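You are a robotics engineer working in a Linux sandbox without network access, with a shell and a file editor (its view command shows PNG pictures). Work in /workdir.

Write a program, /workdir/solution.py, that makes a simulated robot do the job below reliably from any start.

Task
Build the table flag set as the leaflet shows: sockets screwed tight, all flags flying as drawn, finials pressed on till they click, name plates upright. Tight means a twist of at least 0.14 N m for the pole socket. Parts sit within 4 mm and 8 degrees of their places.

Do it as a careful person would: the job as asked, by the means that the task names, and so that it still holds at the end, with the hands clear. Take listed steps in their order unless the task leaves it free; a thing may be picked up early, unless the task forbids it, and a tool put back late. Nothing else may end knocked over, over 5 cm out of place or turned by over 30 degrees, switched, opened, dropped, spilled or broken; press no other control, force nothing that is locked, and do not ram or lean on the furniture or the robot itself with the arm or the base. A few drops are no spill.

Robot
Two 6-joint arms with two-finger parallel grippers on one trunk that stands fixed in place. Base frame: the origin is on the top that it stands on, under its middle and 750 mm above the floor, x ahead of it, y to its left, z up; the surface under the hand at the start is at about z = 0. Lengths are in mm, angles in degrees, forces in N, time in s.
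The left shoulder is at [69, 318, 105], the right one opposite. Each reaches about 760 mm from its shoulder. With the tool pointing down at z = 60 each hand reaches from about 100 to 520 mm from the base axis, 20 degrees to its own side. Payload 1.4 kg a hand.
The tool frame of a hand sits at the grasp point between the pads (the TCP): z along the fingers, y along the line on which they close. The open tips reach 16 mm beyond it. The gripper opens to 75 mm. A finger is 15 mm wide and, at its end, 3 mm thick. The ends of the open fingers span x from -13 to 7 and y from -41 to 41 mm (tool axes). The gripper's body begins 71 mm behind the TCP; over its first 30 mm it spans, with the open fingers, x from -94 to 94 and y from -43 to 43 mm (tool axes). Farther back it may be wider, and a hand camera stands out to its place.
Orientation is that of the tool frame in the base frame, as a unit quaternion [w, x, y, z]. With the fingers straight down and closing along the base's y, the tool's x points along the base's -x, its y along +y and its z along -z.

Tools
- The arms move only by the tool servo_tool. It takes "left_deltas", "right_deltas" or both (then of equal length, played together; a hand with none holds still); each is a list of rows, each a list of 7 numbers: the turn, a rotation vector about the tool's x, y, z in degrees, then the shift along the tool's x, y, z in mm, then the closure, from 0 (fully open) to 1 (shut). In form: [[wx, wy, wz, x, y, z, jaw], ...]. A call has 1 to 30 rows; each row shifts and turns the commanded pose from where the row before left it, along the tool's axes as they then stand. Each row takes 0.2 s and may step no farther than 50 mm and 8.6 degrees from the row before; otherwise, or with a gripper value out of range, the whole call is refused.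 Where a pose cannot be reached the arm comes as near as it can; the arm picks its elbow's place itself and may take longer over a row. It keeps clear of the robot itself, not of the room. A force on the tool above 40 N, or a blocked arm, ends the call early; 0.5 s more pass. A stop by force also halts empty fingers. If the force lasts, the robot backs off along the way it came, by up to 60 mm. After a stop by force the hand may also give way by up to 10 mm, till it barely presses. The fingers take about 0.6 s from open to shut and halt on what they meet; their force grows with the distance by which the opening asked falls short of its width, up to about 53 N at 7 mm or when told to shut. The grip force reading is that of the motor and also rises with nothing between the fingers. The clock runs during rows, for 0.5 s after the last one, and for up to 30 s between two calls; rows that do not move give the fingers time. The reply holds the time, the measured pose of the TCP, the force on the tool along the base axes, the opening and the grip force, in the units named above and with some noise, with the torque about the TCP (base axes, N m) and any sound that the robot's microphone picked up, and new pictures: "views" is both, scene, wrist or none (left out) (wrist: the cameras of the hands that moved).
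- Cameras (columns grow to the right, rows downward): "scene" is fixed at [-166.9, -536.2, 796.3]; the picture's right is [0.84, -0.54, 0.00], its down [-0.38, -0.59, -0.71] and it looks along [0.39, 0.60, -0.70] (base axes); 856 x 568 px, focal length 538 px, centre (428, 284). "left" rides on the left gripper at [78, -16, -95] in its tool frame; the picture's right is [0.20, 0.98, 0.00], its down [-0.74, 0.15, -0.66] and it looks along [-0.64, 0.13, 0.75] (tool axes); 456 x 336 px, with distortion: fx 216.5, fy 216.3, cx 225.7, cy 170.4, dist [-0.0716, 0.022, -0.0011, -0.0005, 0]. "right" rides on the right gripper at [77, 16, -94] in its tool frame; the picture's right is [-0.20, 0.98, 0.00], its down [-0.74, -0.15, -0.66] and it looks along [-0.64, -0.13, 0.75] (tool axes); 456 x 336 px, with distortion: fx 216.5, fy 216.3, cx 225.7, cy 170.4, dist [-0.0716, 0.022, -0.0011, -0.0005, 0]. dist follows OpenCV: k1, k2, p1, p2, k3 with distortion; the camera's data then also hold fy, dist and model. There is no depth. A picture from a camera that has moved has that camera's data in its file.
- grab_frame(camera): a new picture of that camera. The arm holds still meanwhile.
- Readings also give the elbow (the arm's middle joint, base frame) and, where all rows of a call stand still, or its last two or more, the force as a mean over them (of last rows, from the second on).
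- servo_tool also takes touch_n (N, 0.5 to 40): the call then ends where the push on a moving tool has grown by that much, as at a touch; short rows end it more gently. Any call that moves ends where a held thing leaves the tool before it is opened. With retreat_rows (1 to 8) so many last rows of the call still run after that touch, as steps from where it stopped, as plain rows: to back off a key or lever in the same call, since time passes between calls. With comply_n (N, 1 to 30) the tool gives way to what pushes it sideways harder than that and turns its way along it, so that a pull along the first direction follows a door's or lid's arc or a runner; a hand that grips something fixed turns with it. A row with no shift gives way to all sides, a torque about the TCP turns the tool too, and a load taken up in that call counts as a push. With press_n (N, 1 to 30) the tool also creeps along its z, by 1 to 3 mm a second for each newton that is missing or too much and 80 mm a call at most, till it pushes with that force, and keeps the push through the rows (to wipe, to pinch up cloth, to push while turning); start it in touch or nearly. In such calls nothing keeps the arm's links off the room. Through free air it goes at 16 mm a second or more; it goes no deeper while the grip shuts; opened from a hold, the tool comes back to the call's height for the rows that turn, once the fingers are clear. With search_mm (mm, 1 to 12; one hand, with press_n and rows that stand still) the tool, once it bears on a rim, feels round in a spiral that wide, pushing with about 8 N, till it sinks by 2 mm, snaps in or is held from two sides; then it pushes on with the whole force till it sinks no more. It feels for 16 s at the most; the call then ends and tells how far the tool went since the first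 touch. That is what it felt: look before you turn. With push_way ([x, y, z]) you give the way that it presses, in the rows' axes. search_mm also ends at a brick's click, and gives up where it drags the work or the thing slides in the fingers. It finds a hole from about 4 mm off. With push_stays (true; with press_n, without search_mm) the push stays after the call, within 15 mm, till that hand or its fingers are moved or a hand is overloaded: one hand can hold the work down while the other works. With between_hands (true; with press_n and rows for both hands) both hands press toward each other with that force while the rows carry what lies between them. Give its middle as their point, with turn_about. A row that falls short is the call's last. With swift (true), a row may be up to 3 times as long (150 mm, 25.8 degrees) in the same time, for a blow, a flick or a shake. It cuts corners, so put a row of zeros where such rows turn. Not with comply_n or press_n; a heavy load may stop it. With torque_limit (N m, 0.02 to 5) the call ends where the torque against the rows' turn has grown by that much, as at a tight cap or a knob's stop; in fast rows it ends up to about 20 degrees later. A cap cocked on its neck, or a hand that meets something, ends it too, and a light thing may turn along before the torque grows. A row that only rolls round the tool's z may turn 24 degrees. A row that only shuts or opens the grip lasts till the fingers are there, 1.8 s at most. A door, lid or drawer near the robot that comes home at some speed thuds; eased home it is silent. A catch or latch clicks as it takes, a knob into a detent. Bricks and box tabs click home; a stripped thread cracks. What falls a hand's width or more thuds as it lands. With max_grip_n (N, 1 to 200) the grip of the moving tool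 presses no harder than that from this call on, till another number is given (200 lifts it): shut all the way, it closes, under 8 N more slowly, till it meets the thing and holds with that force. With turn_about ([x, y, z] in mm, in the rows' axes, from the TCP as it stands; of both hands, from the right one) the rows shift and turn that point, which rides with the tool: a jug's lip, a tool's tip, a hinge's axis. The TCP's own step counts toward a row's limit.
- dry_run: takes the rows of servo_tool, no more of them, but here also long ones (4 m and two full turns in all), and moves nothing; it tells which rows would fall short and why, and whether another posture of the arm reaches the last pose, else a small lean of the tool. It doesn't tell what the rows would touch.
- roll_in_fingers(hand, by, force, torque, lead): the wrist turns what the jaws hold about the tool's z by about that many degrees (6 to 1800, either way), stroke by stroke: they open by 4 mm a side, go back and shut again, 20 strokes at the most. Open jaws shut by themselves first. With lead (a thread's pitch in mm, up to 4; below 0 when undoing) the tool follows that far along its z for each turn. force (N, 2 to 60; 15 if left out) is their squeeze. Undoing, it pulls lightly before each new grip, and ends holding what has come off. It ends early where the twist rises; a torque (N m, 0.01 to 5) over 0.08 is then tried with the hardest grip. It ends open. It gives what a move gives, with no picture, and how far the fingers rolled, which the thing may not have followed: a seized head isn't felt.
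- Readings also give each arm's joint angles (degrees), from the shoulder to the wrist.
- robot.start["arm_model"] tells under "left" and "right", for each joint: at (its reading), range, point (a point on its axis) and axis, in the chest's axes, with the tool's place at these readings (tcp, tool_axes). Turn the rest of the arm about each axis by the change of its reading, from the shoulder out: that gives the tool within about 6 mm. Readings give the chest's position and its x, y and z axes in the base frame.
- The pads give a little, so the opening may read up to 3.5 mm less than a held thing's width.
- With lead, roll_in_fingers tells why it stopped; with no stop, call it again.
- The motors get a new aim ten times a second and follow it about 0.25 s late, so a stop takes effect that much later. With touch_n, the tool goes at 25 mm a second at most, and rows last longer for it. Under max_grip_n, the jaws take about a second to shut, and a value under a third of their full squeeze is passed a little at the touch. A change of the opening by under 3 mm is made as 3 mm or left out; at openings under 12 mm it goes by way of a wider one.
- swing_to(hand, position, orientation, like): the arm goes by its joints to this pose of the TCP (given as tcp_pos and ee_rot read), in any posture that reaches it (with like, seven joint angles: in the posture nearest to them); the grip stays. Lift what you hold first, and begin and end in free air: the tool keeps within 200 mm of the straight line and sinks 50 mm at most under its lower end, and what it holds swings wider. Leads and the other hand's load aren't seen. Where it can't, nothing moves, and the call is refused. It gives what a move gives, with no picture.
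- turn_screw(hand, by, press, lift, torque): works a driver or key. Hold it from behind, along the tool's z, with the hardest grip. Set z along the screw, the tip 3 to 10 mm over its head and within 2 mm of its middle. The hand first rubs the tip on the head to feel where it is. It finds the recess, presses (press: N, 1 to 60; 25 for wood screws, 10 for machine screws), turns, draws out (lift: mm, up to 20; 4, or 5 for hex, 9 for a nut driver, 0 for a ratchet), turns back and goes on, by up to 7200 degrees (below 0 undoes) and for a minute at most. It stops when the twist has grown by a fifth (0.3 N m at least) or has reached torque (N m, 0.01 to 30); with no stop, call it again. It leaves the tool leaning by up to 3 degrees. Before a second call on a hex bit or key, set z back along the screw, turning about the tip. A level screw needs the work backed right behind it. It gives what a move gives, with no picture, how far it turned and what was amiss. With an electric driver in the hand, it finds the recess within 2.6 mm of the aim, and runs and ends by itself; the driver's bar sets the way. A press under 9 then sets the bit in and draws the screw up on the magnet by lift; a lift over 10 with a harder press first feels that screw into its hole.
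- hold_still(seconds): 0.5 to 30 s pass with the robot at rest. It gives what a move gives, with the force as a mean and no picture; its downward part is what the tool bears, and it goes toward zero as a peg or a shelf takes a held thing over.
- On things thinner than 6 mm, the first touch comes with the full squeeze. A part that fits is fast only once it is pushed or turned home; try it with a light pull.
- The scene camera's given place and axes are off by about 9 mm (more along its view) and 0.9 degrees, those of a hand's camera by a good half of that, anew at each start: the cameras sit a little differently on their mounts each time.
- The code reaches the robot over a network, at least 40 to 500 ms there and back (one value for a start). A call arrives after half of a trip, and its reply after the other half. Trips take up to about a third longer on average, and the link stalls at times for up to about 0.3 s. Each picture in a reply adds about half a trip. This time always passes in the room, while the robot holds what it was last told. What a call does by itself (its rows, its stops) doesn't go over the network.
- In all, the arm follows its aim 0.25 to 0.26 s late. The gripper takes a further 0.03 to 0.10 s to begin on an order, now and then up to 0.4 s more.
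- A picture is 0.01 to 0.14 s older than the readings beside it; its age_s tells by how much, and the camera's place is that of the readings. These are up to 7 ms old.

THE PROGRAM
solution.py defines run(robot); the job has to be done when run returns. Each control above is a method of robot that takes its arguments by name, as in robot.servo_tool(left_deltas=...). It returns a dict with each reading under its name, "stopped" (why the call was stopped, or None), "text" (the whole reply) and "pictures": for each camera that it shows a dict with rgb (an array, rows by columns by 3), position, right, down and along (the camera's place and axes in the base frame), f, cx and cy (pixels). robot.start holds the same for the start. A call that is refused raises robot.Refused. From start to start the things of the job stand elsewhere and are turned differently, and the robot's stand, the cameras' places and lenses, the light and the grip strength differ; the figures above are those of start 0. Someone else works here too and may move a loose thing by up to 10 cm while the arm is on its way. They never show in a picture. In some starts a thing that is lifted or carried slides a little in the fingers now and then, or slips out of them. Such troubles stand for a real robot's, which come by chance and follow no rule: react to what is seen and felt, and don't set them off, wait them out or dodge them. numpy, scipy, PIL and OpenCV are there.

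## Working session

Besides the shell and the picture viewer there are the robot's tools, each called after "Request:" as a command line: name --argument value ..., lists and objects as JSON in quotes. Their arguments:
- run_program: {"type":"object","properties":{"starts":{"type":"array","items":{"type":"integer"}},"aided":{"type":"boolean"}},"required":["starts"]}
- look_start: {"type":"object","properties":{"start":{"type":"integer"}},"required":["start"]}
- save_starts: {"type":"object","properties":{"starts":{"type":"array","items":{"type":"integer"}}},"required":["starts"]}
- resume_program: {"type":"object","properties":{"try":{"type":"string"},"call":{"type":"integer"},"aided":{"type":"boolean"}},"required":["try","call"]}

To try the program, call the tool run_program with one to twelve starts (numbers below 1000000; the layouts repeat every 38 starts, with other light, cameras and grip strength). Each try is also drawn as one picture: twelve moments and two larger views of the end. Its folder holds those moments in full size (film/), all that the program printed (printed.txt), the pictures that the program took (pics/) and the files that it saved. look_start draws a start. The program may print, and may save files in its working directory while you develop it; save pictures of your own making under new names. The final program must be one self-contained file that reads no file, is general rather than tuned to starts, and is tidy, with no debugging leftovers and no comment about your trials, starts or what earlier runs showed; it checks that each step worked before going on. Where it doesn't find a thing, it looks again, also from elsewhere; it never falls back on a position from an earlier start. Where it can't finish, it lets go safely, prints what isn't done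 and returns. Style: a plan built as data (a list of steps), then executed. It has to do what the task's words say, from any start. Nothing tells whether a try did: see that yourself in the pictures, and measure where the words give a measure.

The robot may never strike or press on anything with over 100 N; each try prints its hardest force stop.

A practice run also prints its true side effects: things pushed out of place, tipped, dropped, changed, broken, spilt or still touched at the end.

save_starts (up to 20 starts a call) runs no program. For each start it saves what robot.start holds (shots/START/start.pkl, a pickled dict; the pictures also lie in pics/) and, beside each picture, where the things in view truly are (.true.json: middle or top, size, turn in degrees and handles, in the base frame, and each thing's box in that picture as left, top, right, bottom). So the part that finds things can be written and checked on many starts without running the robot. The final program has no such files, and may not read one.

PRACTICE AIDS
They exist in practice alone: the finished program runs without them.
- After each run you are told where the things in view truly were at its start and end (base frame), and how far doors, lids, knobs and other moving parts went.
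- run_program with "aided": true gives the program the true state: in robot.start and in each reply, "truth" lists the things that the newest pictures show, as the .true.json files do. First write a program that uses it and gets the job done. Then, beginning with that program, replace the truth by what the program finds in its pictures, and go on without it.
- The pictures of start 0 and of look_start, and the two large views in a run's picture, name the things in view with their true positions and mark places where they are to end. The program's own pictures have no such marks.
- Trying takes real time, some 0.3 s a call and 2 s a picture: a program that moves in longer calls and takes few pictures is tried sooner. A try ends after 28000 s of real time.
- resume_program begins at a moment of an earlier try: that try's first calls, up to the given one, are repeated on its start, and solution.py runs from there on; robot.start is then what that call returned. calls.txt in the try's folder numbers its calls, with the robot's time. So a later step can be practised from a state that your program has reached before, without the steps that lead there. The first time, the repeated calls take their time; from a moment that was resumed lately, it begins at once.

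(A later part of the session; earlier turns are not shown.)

```bash
cd /workdir && ./seg.sh 043_start63 67 9 170; python lc.py 043_start63 76 80 | cut -c1-330; ./seg.sh 043_start63 329 26 170;  python lc.py 043_start63 366 373 | cut -c1-250
```

```text
== ck 67 clock 199 cpu 53 next 0 pull apart any flags that are stuck together
## pull apart any flags that are stuck together 0
== ck 67 clock 199 cpu 53 next 0 screw the China socket tight
## screw the China socket tight 0
socket scores 0.76 0.93 (known 0.76 0.93), 2.1 mm from where it was, lean 90
move: left cost 10.0 w 17.3 grasp at [-8.08 -4.67 42.37] tilt 52 goal [376.42 160. 22.39] lean 0
confirmed 0.62 0.96 [-0.32 0.27 -0.28 0.06 0.2 -0.13]
TROUBLE at call 79 []
screw the China socket tight: the left arm was stopped: the pose is out of its reach
76 servo l 9 [151 499  36] [-92 -11 142  40  46 -34] w 30.9 F [-2  0  2] 
77 servo l 9 [151 498  36] [-92 -11 142  40  46 -34] w 30.9 F [-1  0  2] 
78 servo l 9 [151 492  33] [-92 -11 142  40  46 -34] w 30.9 F [-1 -1  1] 
79 servo l 7 [149 494  33] [-92 -10 142  41  47 -35] w 30.9 F [-2  0  1] left hand out of reach, approached as far as the arm can: row 5 (row 5: the arm would meet the robot's body; short by 3.0 mm and 0.0 degrees)
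80 servo l 6 [128 488  52] [-98 -12 138  52  46 -42] w 30.9 F [ 1  1 -2] 
80 dry_r l 5 every row is in reach
== ck 329 clock 1014 cpu 98 next 0 screw the China socket tight
## screw the China socket tight 1
socket scores 0.59 0.88 (known 0.59 0.88), 2.3 mm from where it was, lean 102
pole scores 0.95 0.95 (known 0.95 0.95), 0.8 mm from where it was, lean 0
lay down 4.2642124851032985 [369.5 88.42 6.46] [ -4.99 -8.64 101.81] 110.0 80.0
confirmed 0.92 0.92 [-0.21 0.23 -0.47 0.13 0.23 0.13]
pole board seen 0.04 0.90 [ 0.27 -2.24 -0.08] [ 0.18 0.2 -0.11]
pick miss [ 0.57 0.7 0.38 -0.02 -0.24 0.09]
pole board seen 0.00 nan [ 0.35 -0.37 0.26] [0.19 0.18 0. ]
set down miss [ 0.17 0.53 0.34 -0.13 0.07 0.05]
socket scores 0.26 0.93 (known 0.26 0.93), 2.5 mm from where it was, lean 102
socket scores 0.43 0.86 (known 0.43 0.86), 2.4 mm from where it was, lean 101
pole scores 0.96 0.96 (known 0.96 0.96), 1.3 mm from where it was, lean 0
lay down 6.809666854576418 [113.69 240.45 6.46] [-12.94 0. 99.46] 100.0 85.0
TROUBLE at call 372 []
screw the China socket tight: the left arm finds no free way
== ck 372 clock 1156 cpu 134 next 0 screw the China socket tight
## screw the China socket tight 2
socket scores 0.80 0.94 (known 0.80 0.94), 1.1 mm from where it was, lean 102
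move: left cost 31.1 w 38 grasp at [-9.66 0.6 19. ] tilt 90 goal [184.47 199.36 14.13] lean 90
confirmed 0.91 0.94 [-0.14 0.26 -0.32 0.68 -0.15 0.31]
pole board seen 0.81 0.88 [ 0.01 -0.95 0.7 ] [ 0.31 0.14 -0.58]
pick miss [-0.13 1. 1.11 0.07 0.2 -0.09]
in hand: width 38.0 support 0.90 n 131 [-0.7 -0.02 -1.14 -0.01 1.62 1.34] [0.34 0.09 0.22 0.36 2.28 0.48]
pole board seen 0.73 0.90 [-1.7 -0.19 0.59] [ 0.17 0.21 -0.06]
move: left cost 19.2 w 38 grasp at [-9.31 1.92 19.18] tilt 89 goal [169.36 214.47 14.13] lean 90
366 servo l 5 [276 550 105] [-48  21  83  81  79 -71] w 75.0 F [4 3 2] 
367 servo l 1 views=wrist [276 550 105] [-48  21  83  81  79 -71] w 75.0 F [3 4 2] 
367 dry_r l 17 every row is in reach
368 servo l 17 [276 457 183] [-18 -12 107  70 106 -61] w 75.0 F [2 2 3] 
369 servo l 1 views=wrist [276 457 183] [-18 -12 107  70 106 -61] w 75.0 F [2 2 2] 
369 dry_r l 20 every row is in reach
370 servo l 20 [314 412 176] [-24   5  87  84 102  53] w 75.0 F [-3 -1 -1] 
371 servo l 1 views=wrist [314 412 176] [-24   5  87  85 102  53] w 75.0 F [-2 -1 -3] 
372 servo l 2 [315 412 176] [-24   5  86  85 102  54] w 22.1 F [-1  0 -1] 
372 dry_r l 11 every row is in reach
373 servo l 11 [372 447 116] [-29  21  81  79  96  66] w 74.5 F [-4 -3 -1] 
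```

```bash
cd /workdir && ./seg.sh 043_start69 484 48 190; python lc.py 043_start69 496 517 | cut -c1-330; python -c "
from tt import *
track('043_start69','flag pole',440,620);track('043_start69','pole board',60,620)"
```

```text
== ck 484 clock 1475 cpu 118 next 0 stand the office pole in its socket
## stand the office pole in its socket 0
pole scores 0.77 0.77 (known 0.55 0.55), 98.3 mm from where it was, lean 89
pole scores 0.70 0.70 (known 0.52 0.52), 100.5 mm from where it was, lean 93
move: left cost 15.6 w 7.7 grasp at [-10.48 -2.81 90.8 ] tilt 120 goal [149.57 16.23 4.33] lean 80
confirmed 0.64 0.64 [-0.11 0.56 0.16 0.05 0.33 -0.32]
pole board seen 0.15 0.34 [-1.18 8.4 -0.23] [-0.08 -0.11 0.61]
pick miss [ 0.53 -0.03 0.8 0.01 -0.14 -0.11]
TROUBLE at call 503 []
stand the office pole in its socket: the fingers missed the pole and shut to 14 mm
== ck 504 clock 1530 cpu 126 next 0 stand the Germany pole in its socket
## stand the Germany pole in its socket 0
pole scores 0.87 0.87 (known 0.66 0.66), 19.0 mm from where it was, lean 3
pole scores 0.72 0.72 (known 0.59 0.59), 139.9 mm from where it was, lean 85
move: left cost 11.8 w 7.7 grasp at [-10.48 2.81 105.2 ] tilt 60 goal [337.17 -67.22 35.53] lean 0
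held up left [ 0.15 4.59 3.2 -7.28 -0.94 -0.9 ] [-10.1 -2.7 21.6] 189
TROUBLE at call 516 ['stops so far: 1, the hardest at 46 N', 'stopped in row 20 (left hand): the force on the tool passed its limit at 46 N (the readings are from after the stop); the comman
stand the Germany pole in its socket: the left arm was stopped: stopped in row 20 (left hand): the force on the tool passed its limit at 46 N (the readings are from after the stop); the comm
== ck 516 clock 1571 cpu 133 next 0 stand the office pole in its socket
## stand the office pole in its socket 1
pole scores 0.70 0.70 (known 0.58 0.58), 43.1 mm from where it was, lean 88
pole scores 0.66 0.66 (known 0.61 0.61), 22.1 mm from where it was, lean 87
pole scores 0.74 0.74 (known 0.57 0.57), 36.4 mm from where it was, lean 89
TROUBLE at call 525 ['stops so far: 1, the hardest at 46 N']
stand the office pole in its socket: no way is found to move the pole
== ck 525 clock 1596 cpu 145 next 0 stand the Germany pole in its socket
## stand the Germany pole in its socket 1
pole scores 0.77 0.77 (known 0.49 0.49), 21.1 mm from where it was, lean 92
held up left [-0.06 0.24 2.71 7.55 -0.24 0.57] [7.3 2.5 6.6] 129
held up left [0.07 0.05 2.68 6.42 1.04 0.58] [7. 4. 6.2] 154
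held up left [-0.35 0.04 1.93 4.97 0.55 -0.03] [5.9 3.9 5.9] 177
held up left [ 0.36 -0.24 1.04 3.06 1.05 0.17] [5.1 2.2 1.4] 199
pole scores 0.69 0.69 (known 0.51 0.51), 19.7 mm from where it was, lean 98
the left arm was stopped: stopped in row 25 (left hand): the force on the tool passed its limit at 42 N (the readings are from after the stop); the commanded pose is now the measured one
the left arm was stopped: stopped in row 11 (left hand): the force on the tool passed its limit at 47 N (the readings are from after the stop); the commanded pose is now the measured one
pole scores 0.69 0.69 (known 0.55 0.55), 26.9 mm from where it was, lean 91
move: left cost 16.2 w 7.7 grasp at [-12.23 -3.28 50.94] tilt 100 goal [244.06 -40.15 31.59] lean 100
confirmed 0.66 0.66 [-1.13 0.63 0.31 0.21 0.39 -0.53]
pole board seen 0.02 0.03 [ 0.04 0.01 -0.27] [-0.09 -0.05 -0.06]
pick miss [-3.36 -0.55 -1.2 -0.19 0.66 0.21]
TROUBLE at call 559 ['stops so far: 3, the hardest at 47 N']
stand the Germany pole in its socket: the fingers missed the pole and shut to 1 mm
== ck 560 clock 1712 cpu 159 next 0 stand the office pole in its socket
## stand the office pole in its socket 2
pole scores 0.66 0.66 (known 0.49 0.49), 26.3 mm from where it was, lean 81
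pole scores 0.63 0.63 (known 0.47 0.47), 27.3 mm from where it was, lean 98
pole scores 0.66 0.66 (known 0.46 0.46), 19.6 mm from where it was, lean 94
TROUBLE at call 569 ['stops so far: 3, the hardest at 47 N']
496 servo l 1 views=wrist [464 397  54] [ -6  21  99  36 111   9] w 22.1 F [-5 -1 -1] 
497 servo l 4 [473 406  39] [ -7  24  99  33 111   8] w 22.1 F [-5 -1 -1] 
498 servo l 9 [472 408  29] [ -7  25  99  32 111   7] w 22.1 F [-2 -1  2] 
499 servo l 9 [476 408  32] [ -7  24  99  31 111   7] w 22.1 F [-6 -2  1] 
500 servo l 9 [477 409  33] [ -7  24  99  31 111   7] w 22.1 F [-4 -1  2] 
501 servo l 5 [479 413  24] [ -8  26  99  30 111   6] w 22.1 F [-4 -1  3] 
502 servo l 2 max_grip_n=30 [479 414  24] [ -8  26  99  30 111   6] w 14.0 F [-2 -1  3] 
503 servo l 2 [479 412  23] [ -8  26  99  30 110   6] w 22.1 F [-1  0  2] 
504 servo l 6 [469 398  47] [ -6  22  98  35 111   8] w 22.1 F [-2  1 -2] 
504 dry_r l 16 every row is in reach
505 servo l 16 [327 354 184] [-17   2  88  81  87  24] w 22.1 F [4 3 3] 
506 servo l 2 [327 355 183] [-17   2  88  81  87  24] w 75.0 F [0 0 0] 
507 servo l 1 views=wrist [327 355 183] [-17   2  88  81  87  24] w 75.0 F [0 0 0] 
507 dry_r l 14 every row is in reach
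508 servo l 14 [267 385 135] [-13 -41 136  46  92 -43] w 75.0 F [2 1 2] 
509 servo l 1 views=wrist [267 385 135] [-13 -41 136  46  92 -43] w 75.0 F [1 0 3] 
509 dry_r l 11 every row is in reach
510 servo l 11 [322 414 180] [-15  -1  93  84  90 -92] w 75.0 F [-7 -2 -5] 
511 servo l 1 views=wrist [322 414 180] [-15  -1  93  84  90 -92] w 75.0 F [-4 -1 -4] 
512 servo l 2 [323 414 180] [-15  -1  93  84  90 -92] w 22.1 F [-2 -1 -2] 
512 dry_r l 19 every row is in reach
513 servo l 19 [403 407  86] [-11   3 114  34  98 -19] w 22.1 F [-10  -3  22] 
514 servo l 19 [335 417 167] [-14   1  94  79  90 -89] w 22.1 F [ 1 -1 -4] 
515 swing l 0 [337 417 166] [-14   1  94  79  90 -89] w 22.1 F [1 0 1] 
515 dry_r l 23 every row is in reach
516 servo l 23 [371 423 120] [-16 -14 126  27  95 -24] w 28.5 F [-1 -1  1] stops so far: 1, the hardest at 46 N | stopped in row 20 (left hand): the force on the tool passed its limit at 46 N (the readings are from after the stop); the commanded pose is now the measured one
517 swing l 0 [371 423 120] [-16 -14 126  27  95 -24] w 27.1 F [ 0  0 -2] stops so far: 1, the hardest at 46 N
517 dry_r l 16 every row is in reach
446 (292, 371, 87, -90, 0) (352, 371, 87, -90, 0) (412, 371, 87, -90, 0); 459 (288, 376, 120, -86, 5) (334, 376, 87, -94, 3) (394, 378, 87, -91, 3); 461 (334, 376, 87, -94, 3) (352, 147, 157, -118, 2) (394, 378, 87, -91, 3); 463 (334, 376, 87, -94, 3) (352, 147, 158, -118, 2) (394, 378, 87, -91, 3); 466 (334, 376, 87, -94, 3) (337, 137, 153, -118, 3) (394, 378, 87, -91, 3); 469 (334, 376, 87, -94, 3) (335, 137, 143, -118, 1) (394, 378, 87, -91, 3); 474 (334, 136, 129, -118, 1) (334, 376, 87, -94, 3) (394, 378, 87, -91, 3); 476 (334, 136, 115, -118, 1) (334, 376, 87, -94, 3) (394, 378, 87, -91, 3); 480 (334, 376, 87, -94, 3) (335, 135, 115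, -119, 0) (394, 378, 87, -91, 3); 519 (323, 398, 87, -85, 3) (335, 135, 115, -119, 0) (388, 394, 87, -87, 3); 521 (323, 398, 87, -85, 3) (335, 135, 115, -119, 0) (384, 393, 87, -90, 3); 523 (308, 384, 87, -84, 0) (335, 135, 115, -119, 0) (366, 382, 87, -88, 3); 525 (301, 387, 87, -82, 0) (335, 135, 115, -119, 0) (358, 390, 87, -77, 3); 527 (300, 392, 87, -81, 0) (335, 135, 115, -119, 0) (361, 398, 87, -72, 0); 529 (300, 393, 87, -81, 0) (335, 135, 115, -119, 0) (358, 401, 87, -72, 3); 540 (211, 358, 87, -68, 0) (265, 374, 87, -95, 3) (335, 135, 115, -119, 0); 548 (212, 336, 87, -55, 0) (265, 357, 87, -92, 2) (335, 133, 115, -119, 0); 
67 (352, 301, 18, -90, 0); 459 (340, 306, 18, -88, 0); 519 (324, 326, 18, -91, 0); 525 (304, 317, 18, -88, 0); 527 (306, 323, 18, -85, 0); 540 (232, 292, 18, -72, 0); 548 (235, 270, 18, -70, 0); 
```

```bash
cd /workdir && ./seg.sh 043_start69 441 12 190; python lc.py 043_start69 449 460 | cut -c1-230; python t85.py 043_start69:452,459,488,491,496,509; grep -h "pole scores" runs/04[013]_start*/out.txt | awk '{l=$NF; k=(l>45&&l<135)?"lying":"up"; d=($8>15)?"far":"near"; printf "%s %s %.1f\n",k,d,$4}' | sort | uniq -c
```

```text
== ck 441 clock 1369 cpu 111 next 0 stand the China pole in its socket
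## stand the China pole in its socket 0
pole scores 0.88 0.88 (known 0.88 0.88), 1.0 mm from where it was, lean 1
move: left cost 0.0 w 7.7 grasp at [-3.74 0. 69.52] tilt 60 goal [331.38 141.79 36.92] lean 0
confirmed 0.97 0.97 [-1.02 0.89 0.65 0.5 0.15 0.27]
pole board seen 0.87 0.87 [-0.86 2.48 -1.2 ] [-0.08 0.05 0.23]
pick miss [ 1.23 0.26 1.07 -0.29 -0.24 0.02]
pole board seen 0.78 0.85 [-13.51 1.9 -0.15] [-0.13 -0.08 1.93]
move: left cost 0.0 w 7.7 grasp at [-2.85 0. 70.88] tilt 60 goal [331.38 141.79 36.92] lean 0
base seen 0.00 nan [ 0.05 -0.01 -0.92] [ 0.01 0.05 -0. ]
base seen 0.24 1.00 [-0.15 0.4 -0.77] [0.01 0.05 0.12]
socket from the side 0.85 [-0.27 -0.65 -0.88] way [ 0.29 0.88 -0.38]
449 servo r 1 views=wrist [296 267 145] [54 59 37 41 45 74] w 75.0 F [-1 -1  2] 
449 dry_r r 27 every row is in reach
450 servo r 27 [ 265 -427  325] [-32 -24  84  72  90   0] w 75.0 F [2 1 3] 
450 dry_r l 30 every row is in reach
451 servo l 30 [286 324 154] [ 40 -11 136  69 148 -68] w 23.9 F [1 1 3] 
452 servo l 4 [272 335  99] [ 40  -7 147  56 148 -69] w 23.9 F [-1  0  1] 
453 servo l 1 views=wrist [272 335  99] [ 40  -7 147  56 148 -69] w 23.9 F [-1 -1  2] 
454 servo l 5 [279 354  88] [ 33  -8 151  45 150 -80] w 23.9 F [ 0 -5 -2] 
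455 servo l 9 [282 360  84] [ 31  -8 153  40 150 -84] w 23.9 F [ 1 -4 -1] 
456 servo l 5 [288 368  81] [ 28  -9 154  34 150 -90] w 23.9 F [ 1 -2  2] 
457 servo l 2 max_grip_n=30 [288 368  81] [ 28  -9 154  34 150 -90] w 6.9 F [ 0 -3  1] 
458 servo l 7 [282 369 108] [ 28 -15 149  49 148 -91] w 6.9 F [ 0  0 -8] 
459 servo l 1 views=wrist [283 370 115] [ 28 -16 149  49 150 -91] w 6.9 F [ 0  0 -5] 
459 dry_r l 9 every row is in reach
460 servo l 9 [342 141 152] [ 60   6 121  53 151 -89] w 6.9 F [ 0  6 -1] 
      7 lying far 0.6
     19 lying far 0.7
     17 lying far 0.8
     10 lying far 0.9
      1 lying far 1.0
      4 lying near 0.6
      8 lying near 0.7
     13 lying near 0.8
      5 lying near 0.9
      1 up far 0.9
      1 up near 0.5
      2 up near 0.7
      8 up near 0.8
     61 up near 0.9
     22 up near 1.0Traceback (most recent call last):
  File "/workdir/t85.py", line 6, in <module>
    v=vload(run,int(c)); im=np.clip(v.rgb*v.gains*1.15,0,255).astype(np.uint8)[::-1,::-1,::-1].copy()
  File "/workdir/vv.py", line 7, in vload
    d=pickle.load(open(f'/workdir/runs/{run}/views/{call:04d}.pkl','rb')); v=unpack(d); v.things=[Thing(KINDS[n],p) for n,p,h in d['things']]; v.held=next((t for t,x in zip(v.things,d['things']) if x[2]),None); return v
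                  ~~~~^^^^^^^^^^^^^^^^^^^^^^^^^^^^^^^^^^^^^^^^^^^^^^^^^^
FileNotFoundError: [Errno 2] No such file or directory: '/workdir/runs/043_start69/views/0452.pkl'
```

View /workdir/v/a.png

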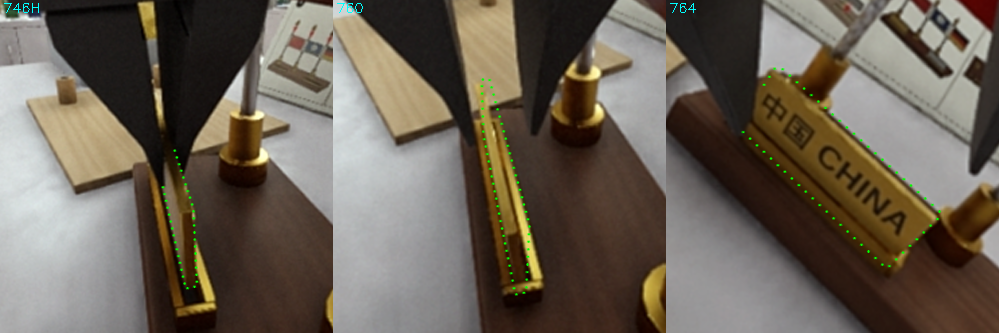

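```bash
cd /workdir && rm -f v/a.png v/b.png; for f in runs/04[013]_start*/out.txt; do grep "pole scores" $f | awk -v r=${f:5:11} '$NF>45&&$NF<135{s=s" "$4"/"int($8)} END{if(s)print r,s}'; done; for r in 63 68; do grep -n -B7 "stands beside" runs/043_start$r/out.txt | grep -v "line up" | grep -E "astray|lower|peck|from the side" | cut -c1-150; done
```

```text
040_start63  0.82/4 0.83/128 0.74/109 0.90/40 0.83/40 0.96/18 0.66/81 0.62/2 0.63/61 0.64/15 0.66/4 0.77/1 0.61/3 0.75/8 0.88/2
040_start67  0.91/128 0.85/12 0.72/16 0.76/82 0.70/90 0.61/2 0.78/5 0.81/5 0.74/26 0.74/26
040_start69  0.83/95 0.86/96 0.61/103 0.87/113 0.88/1 0.74/2 0.83/4
041_start63  0.75/42 0.77/43
041_start67  0.87/138 0.86/137 0.77/115 0.83/121 0.87/1 0.88/92 0.81/94 0.73/5 0.64/133 0.77/111 0.84/1 0.84/142 0.80/143 0.85/1 0.79/4
041_start68  0.73/113 0.82/136 0.76/4
041_start69  0.90/144 0.89/144 0.87/1
043_start63  0.91/41 0.80/45
043_start69  0.77/98 0.70/100 0.72/139 0.70/43 0.66/22 0.74/36 0.77/21 0.69/19 0.69/26 0.66/26 0.63/27 0.66/19 0.76/9 0.72/8 0.63/42 0.68/1 0.78/9 0.66/26 0.61/49 0.65/14 0.90/2 0.76/82 0.65/39 0.59/3 0.67/5 0.68/16 0.67/2
221-    pole astray [-0.37 -0.45  9.83] gap 1.5
222-    lower -1.2521425378352973 [ -0.68  -0.56 -15.42  -0.04  -0.27  -0.08] [0.7 0.9 4.8] 47.3 6.9
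224-    socket from the side 0.80 [-1.5   0.58 -0.98] way [ 0.34  0.85 -0.4 ]
225-    pole from the side 10.7 / 6.9 [0.04 0.03]
226-    pole astray [-0.23  0.19 25.16] gap 10.0
247-    pole astray [ 3.22  0.9  11.02] gap 0.0
248-    lower 1.2972063052333382 [  0.31  -0.13 -11.73  -0.31  -0.07   0.05] [0.1 0.3 3.4] 48.1 7.0
250-    socket from the side 0.72 [-0.73  3.26 -3.12] way [ 0.44 -0.89  0.07]
251-    pole from the side 10.9 / 8.7 [-0.13 -0.09]
252-    pole astray [-0.68 -0.54 22.4 ] gap 5.0
273-    pole astray [ 0.07 -0.18 11.06] gap 0.0
274-    lower 0.5549349767315874 [  0.22  -0.36 -12.41  -0.22  -0.23  -0.15] [-0.6  1.   3.7] 47.8 7.0
276-    socket from the side 0.84 [ 0.43 -2.72 -0.16] way [ 0.68 -0.73 -0.07]
277-    pole from the side 11.3 / 8.2 [ 2.74 -2.47]
278-    pole astray [-0.79  0.32 23.52] gap 4.0
175-    pole astray [-0.13 -0.06 10.75] gap 0.0
176-    lower 0.12430369268197694 [  0.55  -0.28 -13.15  -0.22   0.37   0.23] [0.  1.4 6. ] 44.2 7.0
178-    socket from the side 0.84 [ 1.64 -1.41 -0.62] way [ 0.55 -0.83 -0.11]
179-    pole from the side 11.2 / 6.5 [ 0.78 -0.47]
180-    pole astray [-0.02  0.19 23.6 ] gap 6.0
201-    pole astray [-0.08  0.26 10.63] gap 0.0
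202-    lower 0.2778284320681905 [  0.02  -0.11 -13.1   -0.17   0.15   0.01] [-0.7  3.2  6.9] 44.3 7.0
204-    socket from the side 0.86 [-0.56  0.06 -1.27] way [ 0.48  0.84 -0.25]
205-    pole from the side 13.7 / 9.8 [-0.57  0.24]
206-    pole astray [ 0.34  0.53 24.01] gap 12.5
262-    pole astray [ 0.27 -0.53 11.  ] gap 0.0
263-    lower 1.345073049632994 [  0.1   -0.63 -11.67  -0.42   0.45   0.15] [1.8 1.7 6.7] 44.0 7.0
265-    socket from the side 0.82 [ 0.82 -1.08 -0.52] way [ 0.53 -0.82 -0.21]
266-    pole from the side 7.0 / 6.5 [ 2.29 -1.73]
267-    pole astray [ 1.29 -0.22 22.58] gap 10.5
```

```bash
cd /workdir && grep -h "astray" runs/043_start*/out.txt | sed 's/  */ /g' | awk '{printf "%s;", $0}' | sed 's/ pole astray //g' | fold -w 230; python -c "
from tt import *
track('043_start63','flag pole',535,606,(330,140,150));track('043_start68','flag pole',440,545,(210,130,120))"
```

```text
[-0.37 -0.45 9.83] gap 1.5;[-0.23 0.19 25.16] gap 10.0;[ 3.22 0.9 11.02] gap 0.0;[-0.68 -0.54 22.4 ] gap 5.0;[ 0.07 -0.18 11.06] gap 0.0;[-0.79 0.32 23.52] gap 4.0;[-4. -1.33 8.29] gap 0;[-3.43 -1.47 22.66] gap 0;[ 0.34 0.55 10.99
] gap 0.0;[-0.39 0.29 23.45] gap 0.0;[-0.31 -0.28 9.14] gap 0.0;[-0.3 -0.25 25.33] gap 2.0;[-0.57 -0.64 11.94] gap 0.0;[-0.12 -0.45 23.54] gap 0.0;[-0.89 0.24 11.74] gap 0.0;[-0.63 0.11 23.61] gap 0.0;[-0.39 -0.27 12.89] gap 0.0;[
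-0.27 0.27 24.18] gap 0.0;[-0.13 -0.06 10.75] gap 0.0;[-0.02 0.19 23.6 ] gap 6.0;[-0.08 0.26 10.63] gap 0.0;[ 0.34 0.53 24.01] gap 12.5;[ 0.74 0.21 11.17] gap 0.0;[ 0.56 0.26 24.2 ] gap 0.0;[ 0.27 -0.53 11. ] gap 0.0;[ 1.29 -0.22 
22.58] gap 10.5;[-0.01 0.05 11.56] gap 0.5;[-1.37 0.04 25.24] gap 2.0;[0.21 0.12 9.86] gap 0.0;[ 0.39 0.13 24.52] gap 1.5;[-0.03 0.04 10.87] gap 1.5;[ 0.15 -0.03 24.95] gap 0.0;[ 0.41 0.24 10.71] gap 2.0;[-0.06 0.48 24.46] gap 1.5
;[ 0.97 -0.15 10.6 ] gap 1.0;[ 1.01 -0.38 24.03] gap 0.0;[-0.67 -0.05 11.52] gap 0.0;[-1.17 0.36 22.9 ] gap 0.0;[-1.12 -0.08 11.22] gap 1.5;[ 0.62 0.26 24.31] gap 0.0;[-0.48 -0.3 10.92] gap 0.0;[-0.29 -0.38 24.91] gap 0.0;[ 0.68 -
0.33 10.78] gap 0.0;[ 0.68 0.08 23.92] gap 0.0;[ 0.26 -0.25 10.22] gap 1.5;[-0.22 -0.07 23.32] gap 1.5;[-0.27 0.46 11.04] gap 0.0;[ 0.16 0. 22.73] gap 0.0;[ 0.6 0.45 10.64] gap 0.0;[ 0.34 0.4 23.61] gap 0.0;[-0.58 0.46 11.63] gap 
0.0;[-0.32 -0.04 25.25] gap 0.0;[-0.17 -0.34 11.69] gap 0.5;[-0.27 -0.3 23.67] gap 0.0;[ 0.38 -0.72 11.38] gap 2.0;[ 0.34 -0.42 22.84] gap 0.0;[-0.06 -0.17 9.4 ] gap 0.0;[ 0.16 -0.16 24.01] gap 0.0;[-0.53 -0.1 11.91] gap 1.0;[-0.0
5 0.24 24.3 ] gap 0.0;[0.37 0.75 9.65] gap 0.0;[-0.26 0.25 23.48] gap 0.0;[ 0.28 0.43 10.96] gap 0.5;[ 0.1 0.5 23.57] gap 0.0;[-0.57 0.49 11.37] gap 0.0;[-0.21 0.56 25.24] gap 1.0;[-0.58 0.54 10.22] gap 0.0;[-0.16 -0.07 24.6 ] gap
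 0.0;[-0.27 0.04 9.47] gap 0.0;[-0.42 -0.03 22.58] gap 0.0;[ 0.17 -0.37 11.43] gap 0.0;[ 0.5 0.18 26.27] gap 0.0;[-0.12 0.18 10.29] gap 0.5;[-0.17 0.45 24.09] gap 0.0;536 (383, 147, 155, -157, 3); 543 (379, 163, 152, -157, 3); 547 (382, 162, 143, -156, 0); 548 (382, 161, 143, -156, 0); 553 (381, 160, 130, -157, 1); 555 (380, 160, 115, -157, 1); 558 (381, 160, 153, -157, 1); 561 (279, 97, 156, 173, 1); 564 (278, 96, 156, 173, 1); 567 (283, 116, 152, 172, 0); 571 (283, 117, 142, 173, 0); 572 (283, 118, 141, 173, 0); 576 (284, 117, 126, 173, 0); 578 (284, 116, 115, 173, 0); 581 (286, 116, 156, 173, 0); 
440 (142, 115, 154, 50, 1); 443 (153, 132, 152, 50, 0); 447 (153, 132, 143, 51, 1); 453 (153, 132, 128, 50, 1); 455 (153, 132, 115, 51, 1); 458 (153, 132, 153, 51, 1); 461 (258, 113, 154, 81, 0); 464 (258, 114, 154, 81, 1); 467 (258, 134, 150, 80, 0); 471 (258, 134, 143, 81, 1); 472 (257, 134, 143, 81, 1); 475 (258, 133, 128, 80, 0); 477 (258, 133, 115, 80, 1); 480 (258, 133, 152, 80, 1); 529 (144, 113, 156, -163, 0); 531 (143, 113, 156, -163, 0); 534 (154, 132, 152, -163, 0); 537 (153, 132, 143, -163, 1); 541 (154, 132, 127, -162, 1); 543 (155, 132, 115, -162, 1); 
```

```bash
cd /workdir && ./seg.sh 043_start68 752 95 170 | grep -v "in hand\|side view\|top seen"; python -c "
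from tt import *
track('043_start68','german',611,921)"
```

```text
== ck 752 clock 2259 cpu 160 next 0 fly the Germany flag
## fly the Germany flag 1
German flag scores 0.90 0.95 (known 0.90 0.95), 3.2 mm from where it was, lean 90
move: right cost 24.3 w 60 grasp at [-1.11 12. 30. ] tilt 90 goal [250.18 -10. 16.86] lean 90
confirmed 0.94 0.99 [ 0.25 -0.13 0.04 0.13 0.18 0.01]
flag board seen 0.89 1.00 [ 1.19 -1.89 0.27] [-0.07 -0.01 -0.31]
pick miss [-0.33 -0.54 -1.08 -0.06 0.47 -0.08]
flag board seen 0.85 1.00 [ 1.03 -0.27 0.2 ] [-0.09 0.05 -0.13]
move: right cost 18.0 w 60 grasp at [-1.48 11.56 29.99] tilt 90 goal [250.18 -10. 16.86] lean 90
set down miss [-0.75 -0.17 -0.01 0.12 0.14 -0.09]
German flag scores 0.56 0.87 (known 0.56 0.87), 3.6 mm from where it was, lean 90
move: left cost 13.6 w 14.6 grasp at [-5.65 11.59 29.16] tilt 90 goal [349.39 131.06 118.9 ] lean 0
confirmed 0.71 0.82 [ 0.01 -0.5 -0.01 0.14 0.06 0.07]
pick miss [-2.07 1.09 1.92 0.32 0.03 -0.12]
move: left cost 9.6 w 14.6 grasp at [-6.53 13.53 27.41] tilt 89 goal [349.39 131.06 118.9 ] lean 0
flag yaw 10.000000000000014 14.6 22
peck [0. 0.] above [-0.39 0.09 2.16] reached [ -2.07 0.15 -13.59] [ -2.07 0.15 -13.59] [-2.5 0.6 1.8]
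lower 43.77151068568345 [ 1.16 -1.61 -17.46 -0.27 -1.49 -0.27] [1. 0. 2.7] 6.7 13.6
lower 30.52593935732621 [ 1.19 0.29 -30.92 -0.33 -2.62 -0.13] [-1.5 -1.2 3.3] 7.2 13.6
TROUBLE at call 801 []
fly the Germany flag: the German flag sticks on its way down
set down miss [-0.36 0.52 -0.93 0.35 0.11 0.07]
== ck 811 clock 2418 cpu 169 next 0 fly the Germany flag
## fly the Germany flag 2
German flag scores 0.57 0.81 (known 0.57 0.81), 5.2 mm from where it was, lean 91
German flag scores 0.46 0.77 (known 0.46 0.77), 4.7 mm from where it was, lean 91
move: left cost 13.5 w 14.6 grasp at [-5.65 11.59 17.16] tilt 90 goal [349.39 131.06 118.9 ] lean 0
confirmed 0.84 0.90 [ 0.15 -0.32 -0.09 -0.25 0.04 -0.06]
pick miss [-0.42 1.79 2.49 0.14 -0.06 -0.04]
move: left cost 9.4 w 14.6 grasp at [-6.35 13.02 15.4 ] tilt 89 goal [349.39 131.06 118.9 ] lean 0
flag yaw 6.585058158980995e-16 14.6 22
peck [0. 0.] above [-0.21 -0.04 2.54] reached [ -0.74 0.14 -12.37] [ -0.74 0.14 -12.37] [-0.7 -0.3 2.4]
lower 42.411203802193896 [ -0.03 -0.95 -18.97 -0.05 -1.26 -0.28] [-1.5 0.4 4.9] 6.2 13.6
lower 42.22762108798871 [ 0.6 -3.02 -19.84 -0.67 -5.62 -1.48] [-1.8 0.6 7.1] 7.2 13.6
TROUBLE at call 846 []
fly the Germany flag: the German flag sticks on its way down
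== ck 848 clock 2528 cpu 176 next 0 fly the Germany flag
## fly the Germany flag 3
move: left cost 9.6 w 14.6 grasp at [-6.26 14.03 14.45] tilt 91 goal [349.39 131.06 118.9 ] lean 0
flag yaw 6.585058158980995e-16 14.6 22
peck [0. 0.] above [ 0.12 -0.37 2.86] reached [ -0.93 -0.32 -11.96] [ -0.93 -0.32 -11.96] [-0.3 0.3 2.9]
lower 43.021824713828366 [ 0.87 0.5 -20.03 -0.03 -1.21 0.01] [-0.5 0.2 3.2] 6.5 13.6
lower 42.93123750573976 [ 1.65 -2.77 -20.77 -0.44 -5.55 -1.03] [0.1 1.4 6.1] 7.6 14.0
TROUBLE at call 861 []
fly the Germany flag: the German flag sticks on its way down
set down miss [-0.74 0.92 -1.91 0.56 0.18 0.04]
== ck 871 clock 2588 cpu 178 next 0 fly the Germany flag
## fly the Germany flag 4
German flag scores 0.55 0.80 (known 0.55 0.80), 5.0 mm from where it was, lean 90
move: left cost 15.6 w 14.6 grasp at [-5.65 11.59 17.16] tilt 90 goal [349.39 131.06 118.9 ] lean 0
confirmed 0.08 0.71 [ 0.04 -0.55 0.1 -0.18 0.1 0.06]
pick miss [-2.74 0.51 2.37 0.55 0.33 0.05]
move: left cost 12.3 w 14.6 grasp at [-6.49 13.27 15.07] tilt 89 goal [349.39 131.06 118.9 ] lean 0
flag yaw 10.000000000000014 14.6 22
peck [0. 0.] above [-0.2 0.74 0.94] reached [ -1.46 -0.25 -14.58] [ -1.46 -0.25 -14.58] [-0.4 0.1 1.3]
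lower 35.385674746240696 [ -1.01 0.47 -23.61 0.06 0.4 0.06] [-0.7 -0.2 2.2] 6.5 13.6
lower 12.660635300100537 [ -0.85 -0.13 -46.39 0.02 0.1 0.05] [0.6 1. 2.7] 7.3 13.6
lower 0.14630693183968901 [ 0.69 0.03 -59.01 -0.06 -0.45 -0.13] [-1.2 0. 3.5] 6.9 14.0
flag seen 0.68 0.80 [ 0.77 0.14 -0.95 -0.47 3.23 11.07]
push left 11.066205747219946 20.0 11
pushed [-1.09 0.41 -1.57 0.04 0.09 -0.12]
flag seen 0.72 0.81 [ 0.6 1.07 -1.73 -0.54 2.88 -0.65]
== ck 921 clock 2741 cpu 187 next 0 press on the China finial
## press on the China finial 0
finial scores 0.84 0.91 (known 0.84 0.91), 1.7 mm from where it was, lean 83
move: left cost 5.6 w 15.2 grasp at [-10.5 0. 16.35] tilt 52 goal [142.97 129.16 185.11] lean 0
confirmed 0.82 0.92 [ 0.25 0.1 -0.05 0.51 -0.96 -0.41]
pole board seen 0.87 0.90 [0.64 0.18 0.39] [ 0.11 0.04 -0.03]
pick miss [-1.61 -0.41 -0.81 -0.28 0.39 0.13]
611 (342, -298, 25, -4, 0) (450, -276, 13, -85, 90); 627 (342, -298, 25, -4, 0) (452, -280, 13, -85, 90); 638 (342, -298, 25, -4, 0) (452, -281, 13, -85, 90); 766 (342, -298, 25, -4, 0) (454, -281, 51, -84, 90); 769 (308, -38, 42, 0, 90) (342, -298, 25, -4, 0); 777 (306, -37, 4, 1, 90) (342, -298, 25, -4, 0); 789 (308, -36, 44, 0, 90) (342, -298, 25, -4, 0); 792 (342, -298, 25, -4, 0) (404, 144, 228, 11, 1); 794 (342, -298, 25, -4, 0) (404, 144, 228, 11, 0); 803 (342, -298, 25, -4, 0) (403, 144, 240, 11, 2); 806 (308, -39, 47, 1, 90) (342, -298, 25, -4, 0); 814 (308, -35, 4, 1, 90) (342, -298, 25, -4, 0); 832 (310, -35, 46, 0, 90) (342, -298, 25, -4, 0); 836 (342, -298, 25, -4, 0) (407, 137, 229, 2, 0); 838 (342, -298, 25, -4, 0) (407, 137, 228, 2, 1); 848 (342, -298, 25, -4, 0) (406, 136, 242, 3, 4); 851 (342, -298, 25, -4, 0) (405, 136, 228, 1, 1); 854 (342, -298, 25, -4, 0) (405, 136, 227, 1, 1); 863 (342, -298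, 25, -4, 0) (405, 132, 241, 0, 5); 866 (306, -38, 45, 15, 90) (342, -298, 25, -4, 0); 874 (306, -34, 4, 15, 90) (342, -298, 25, -4, 0); 887 (309, -34, 47, 15, 90) (342, -298, 25, -4, 0); 891 (342, -298, 25, -4, 0) (405, 145, 229, 11, 0); 893 (342, -298, 25, -4, 0) (405, 145, 228, 11, 0); 907 (342, -298, 25, -4, 0) (408, 144, 146, 12, 3); 918 (342, -298, 25, -4, 0) (409, 136, 146, 0, 3); 
```

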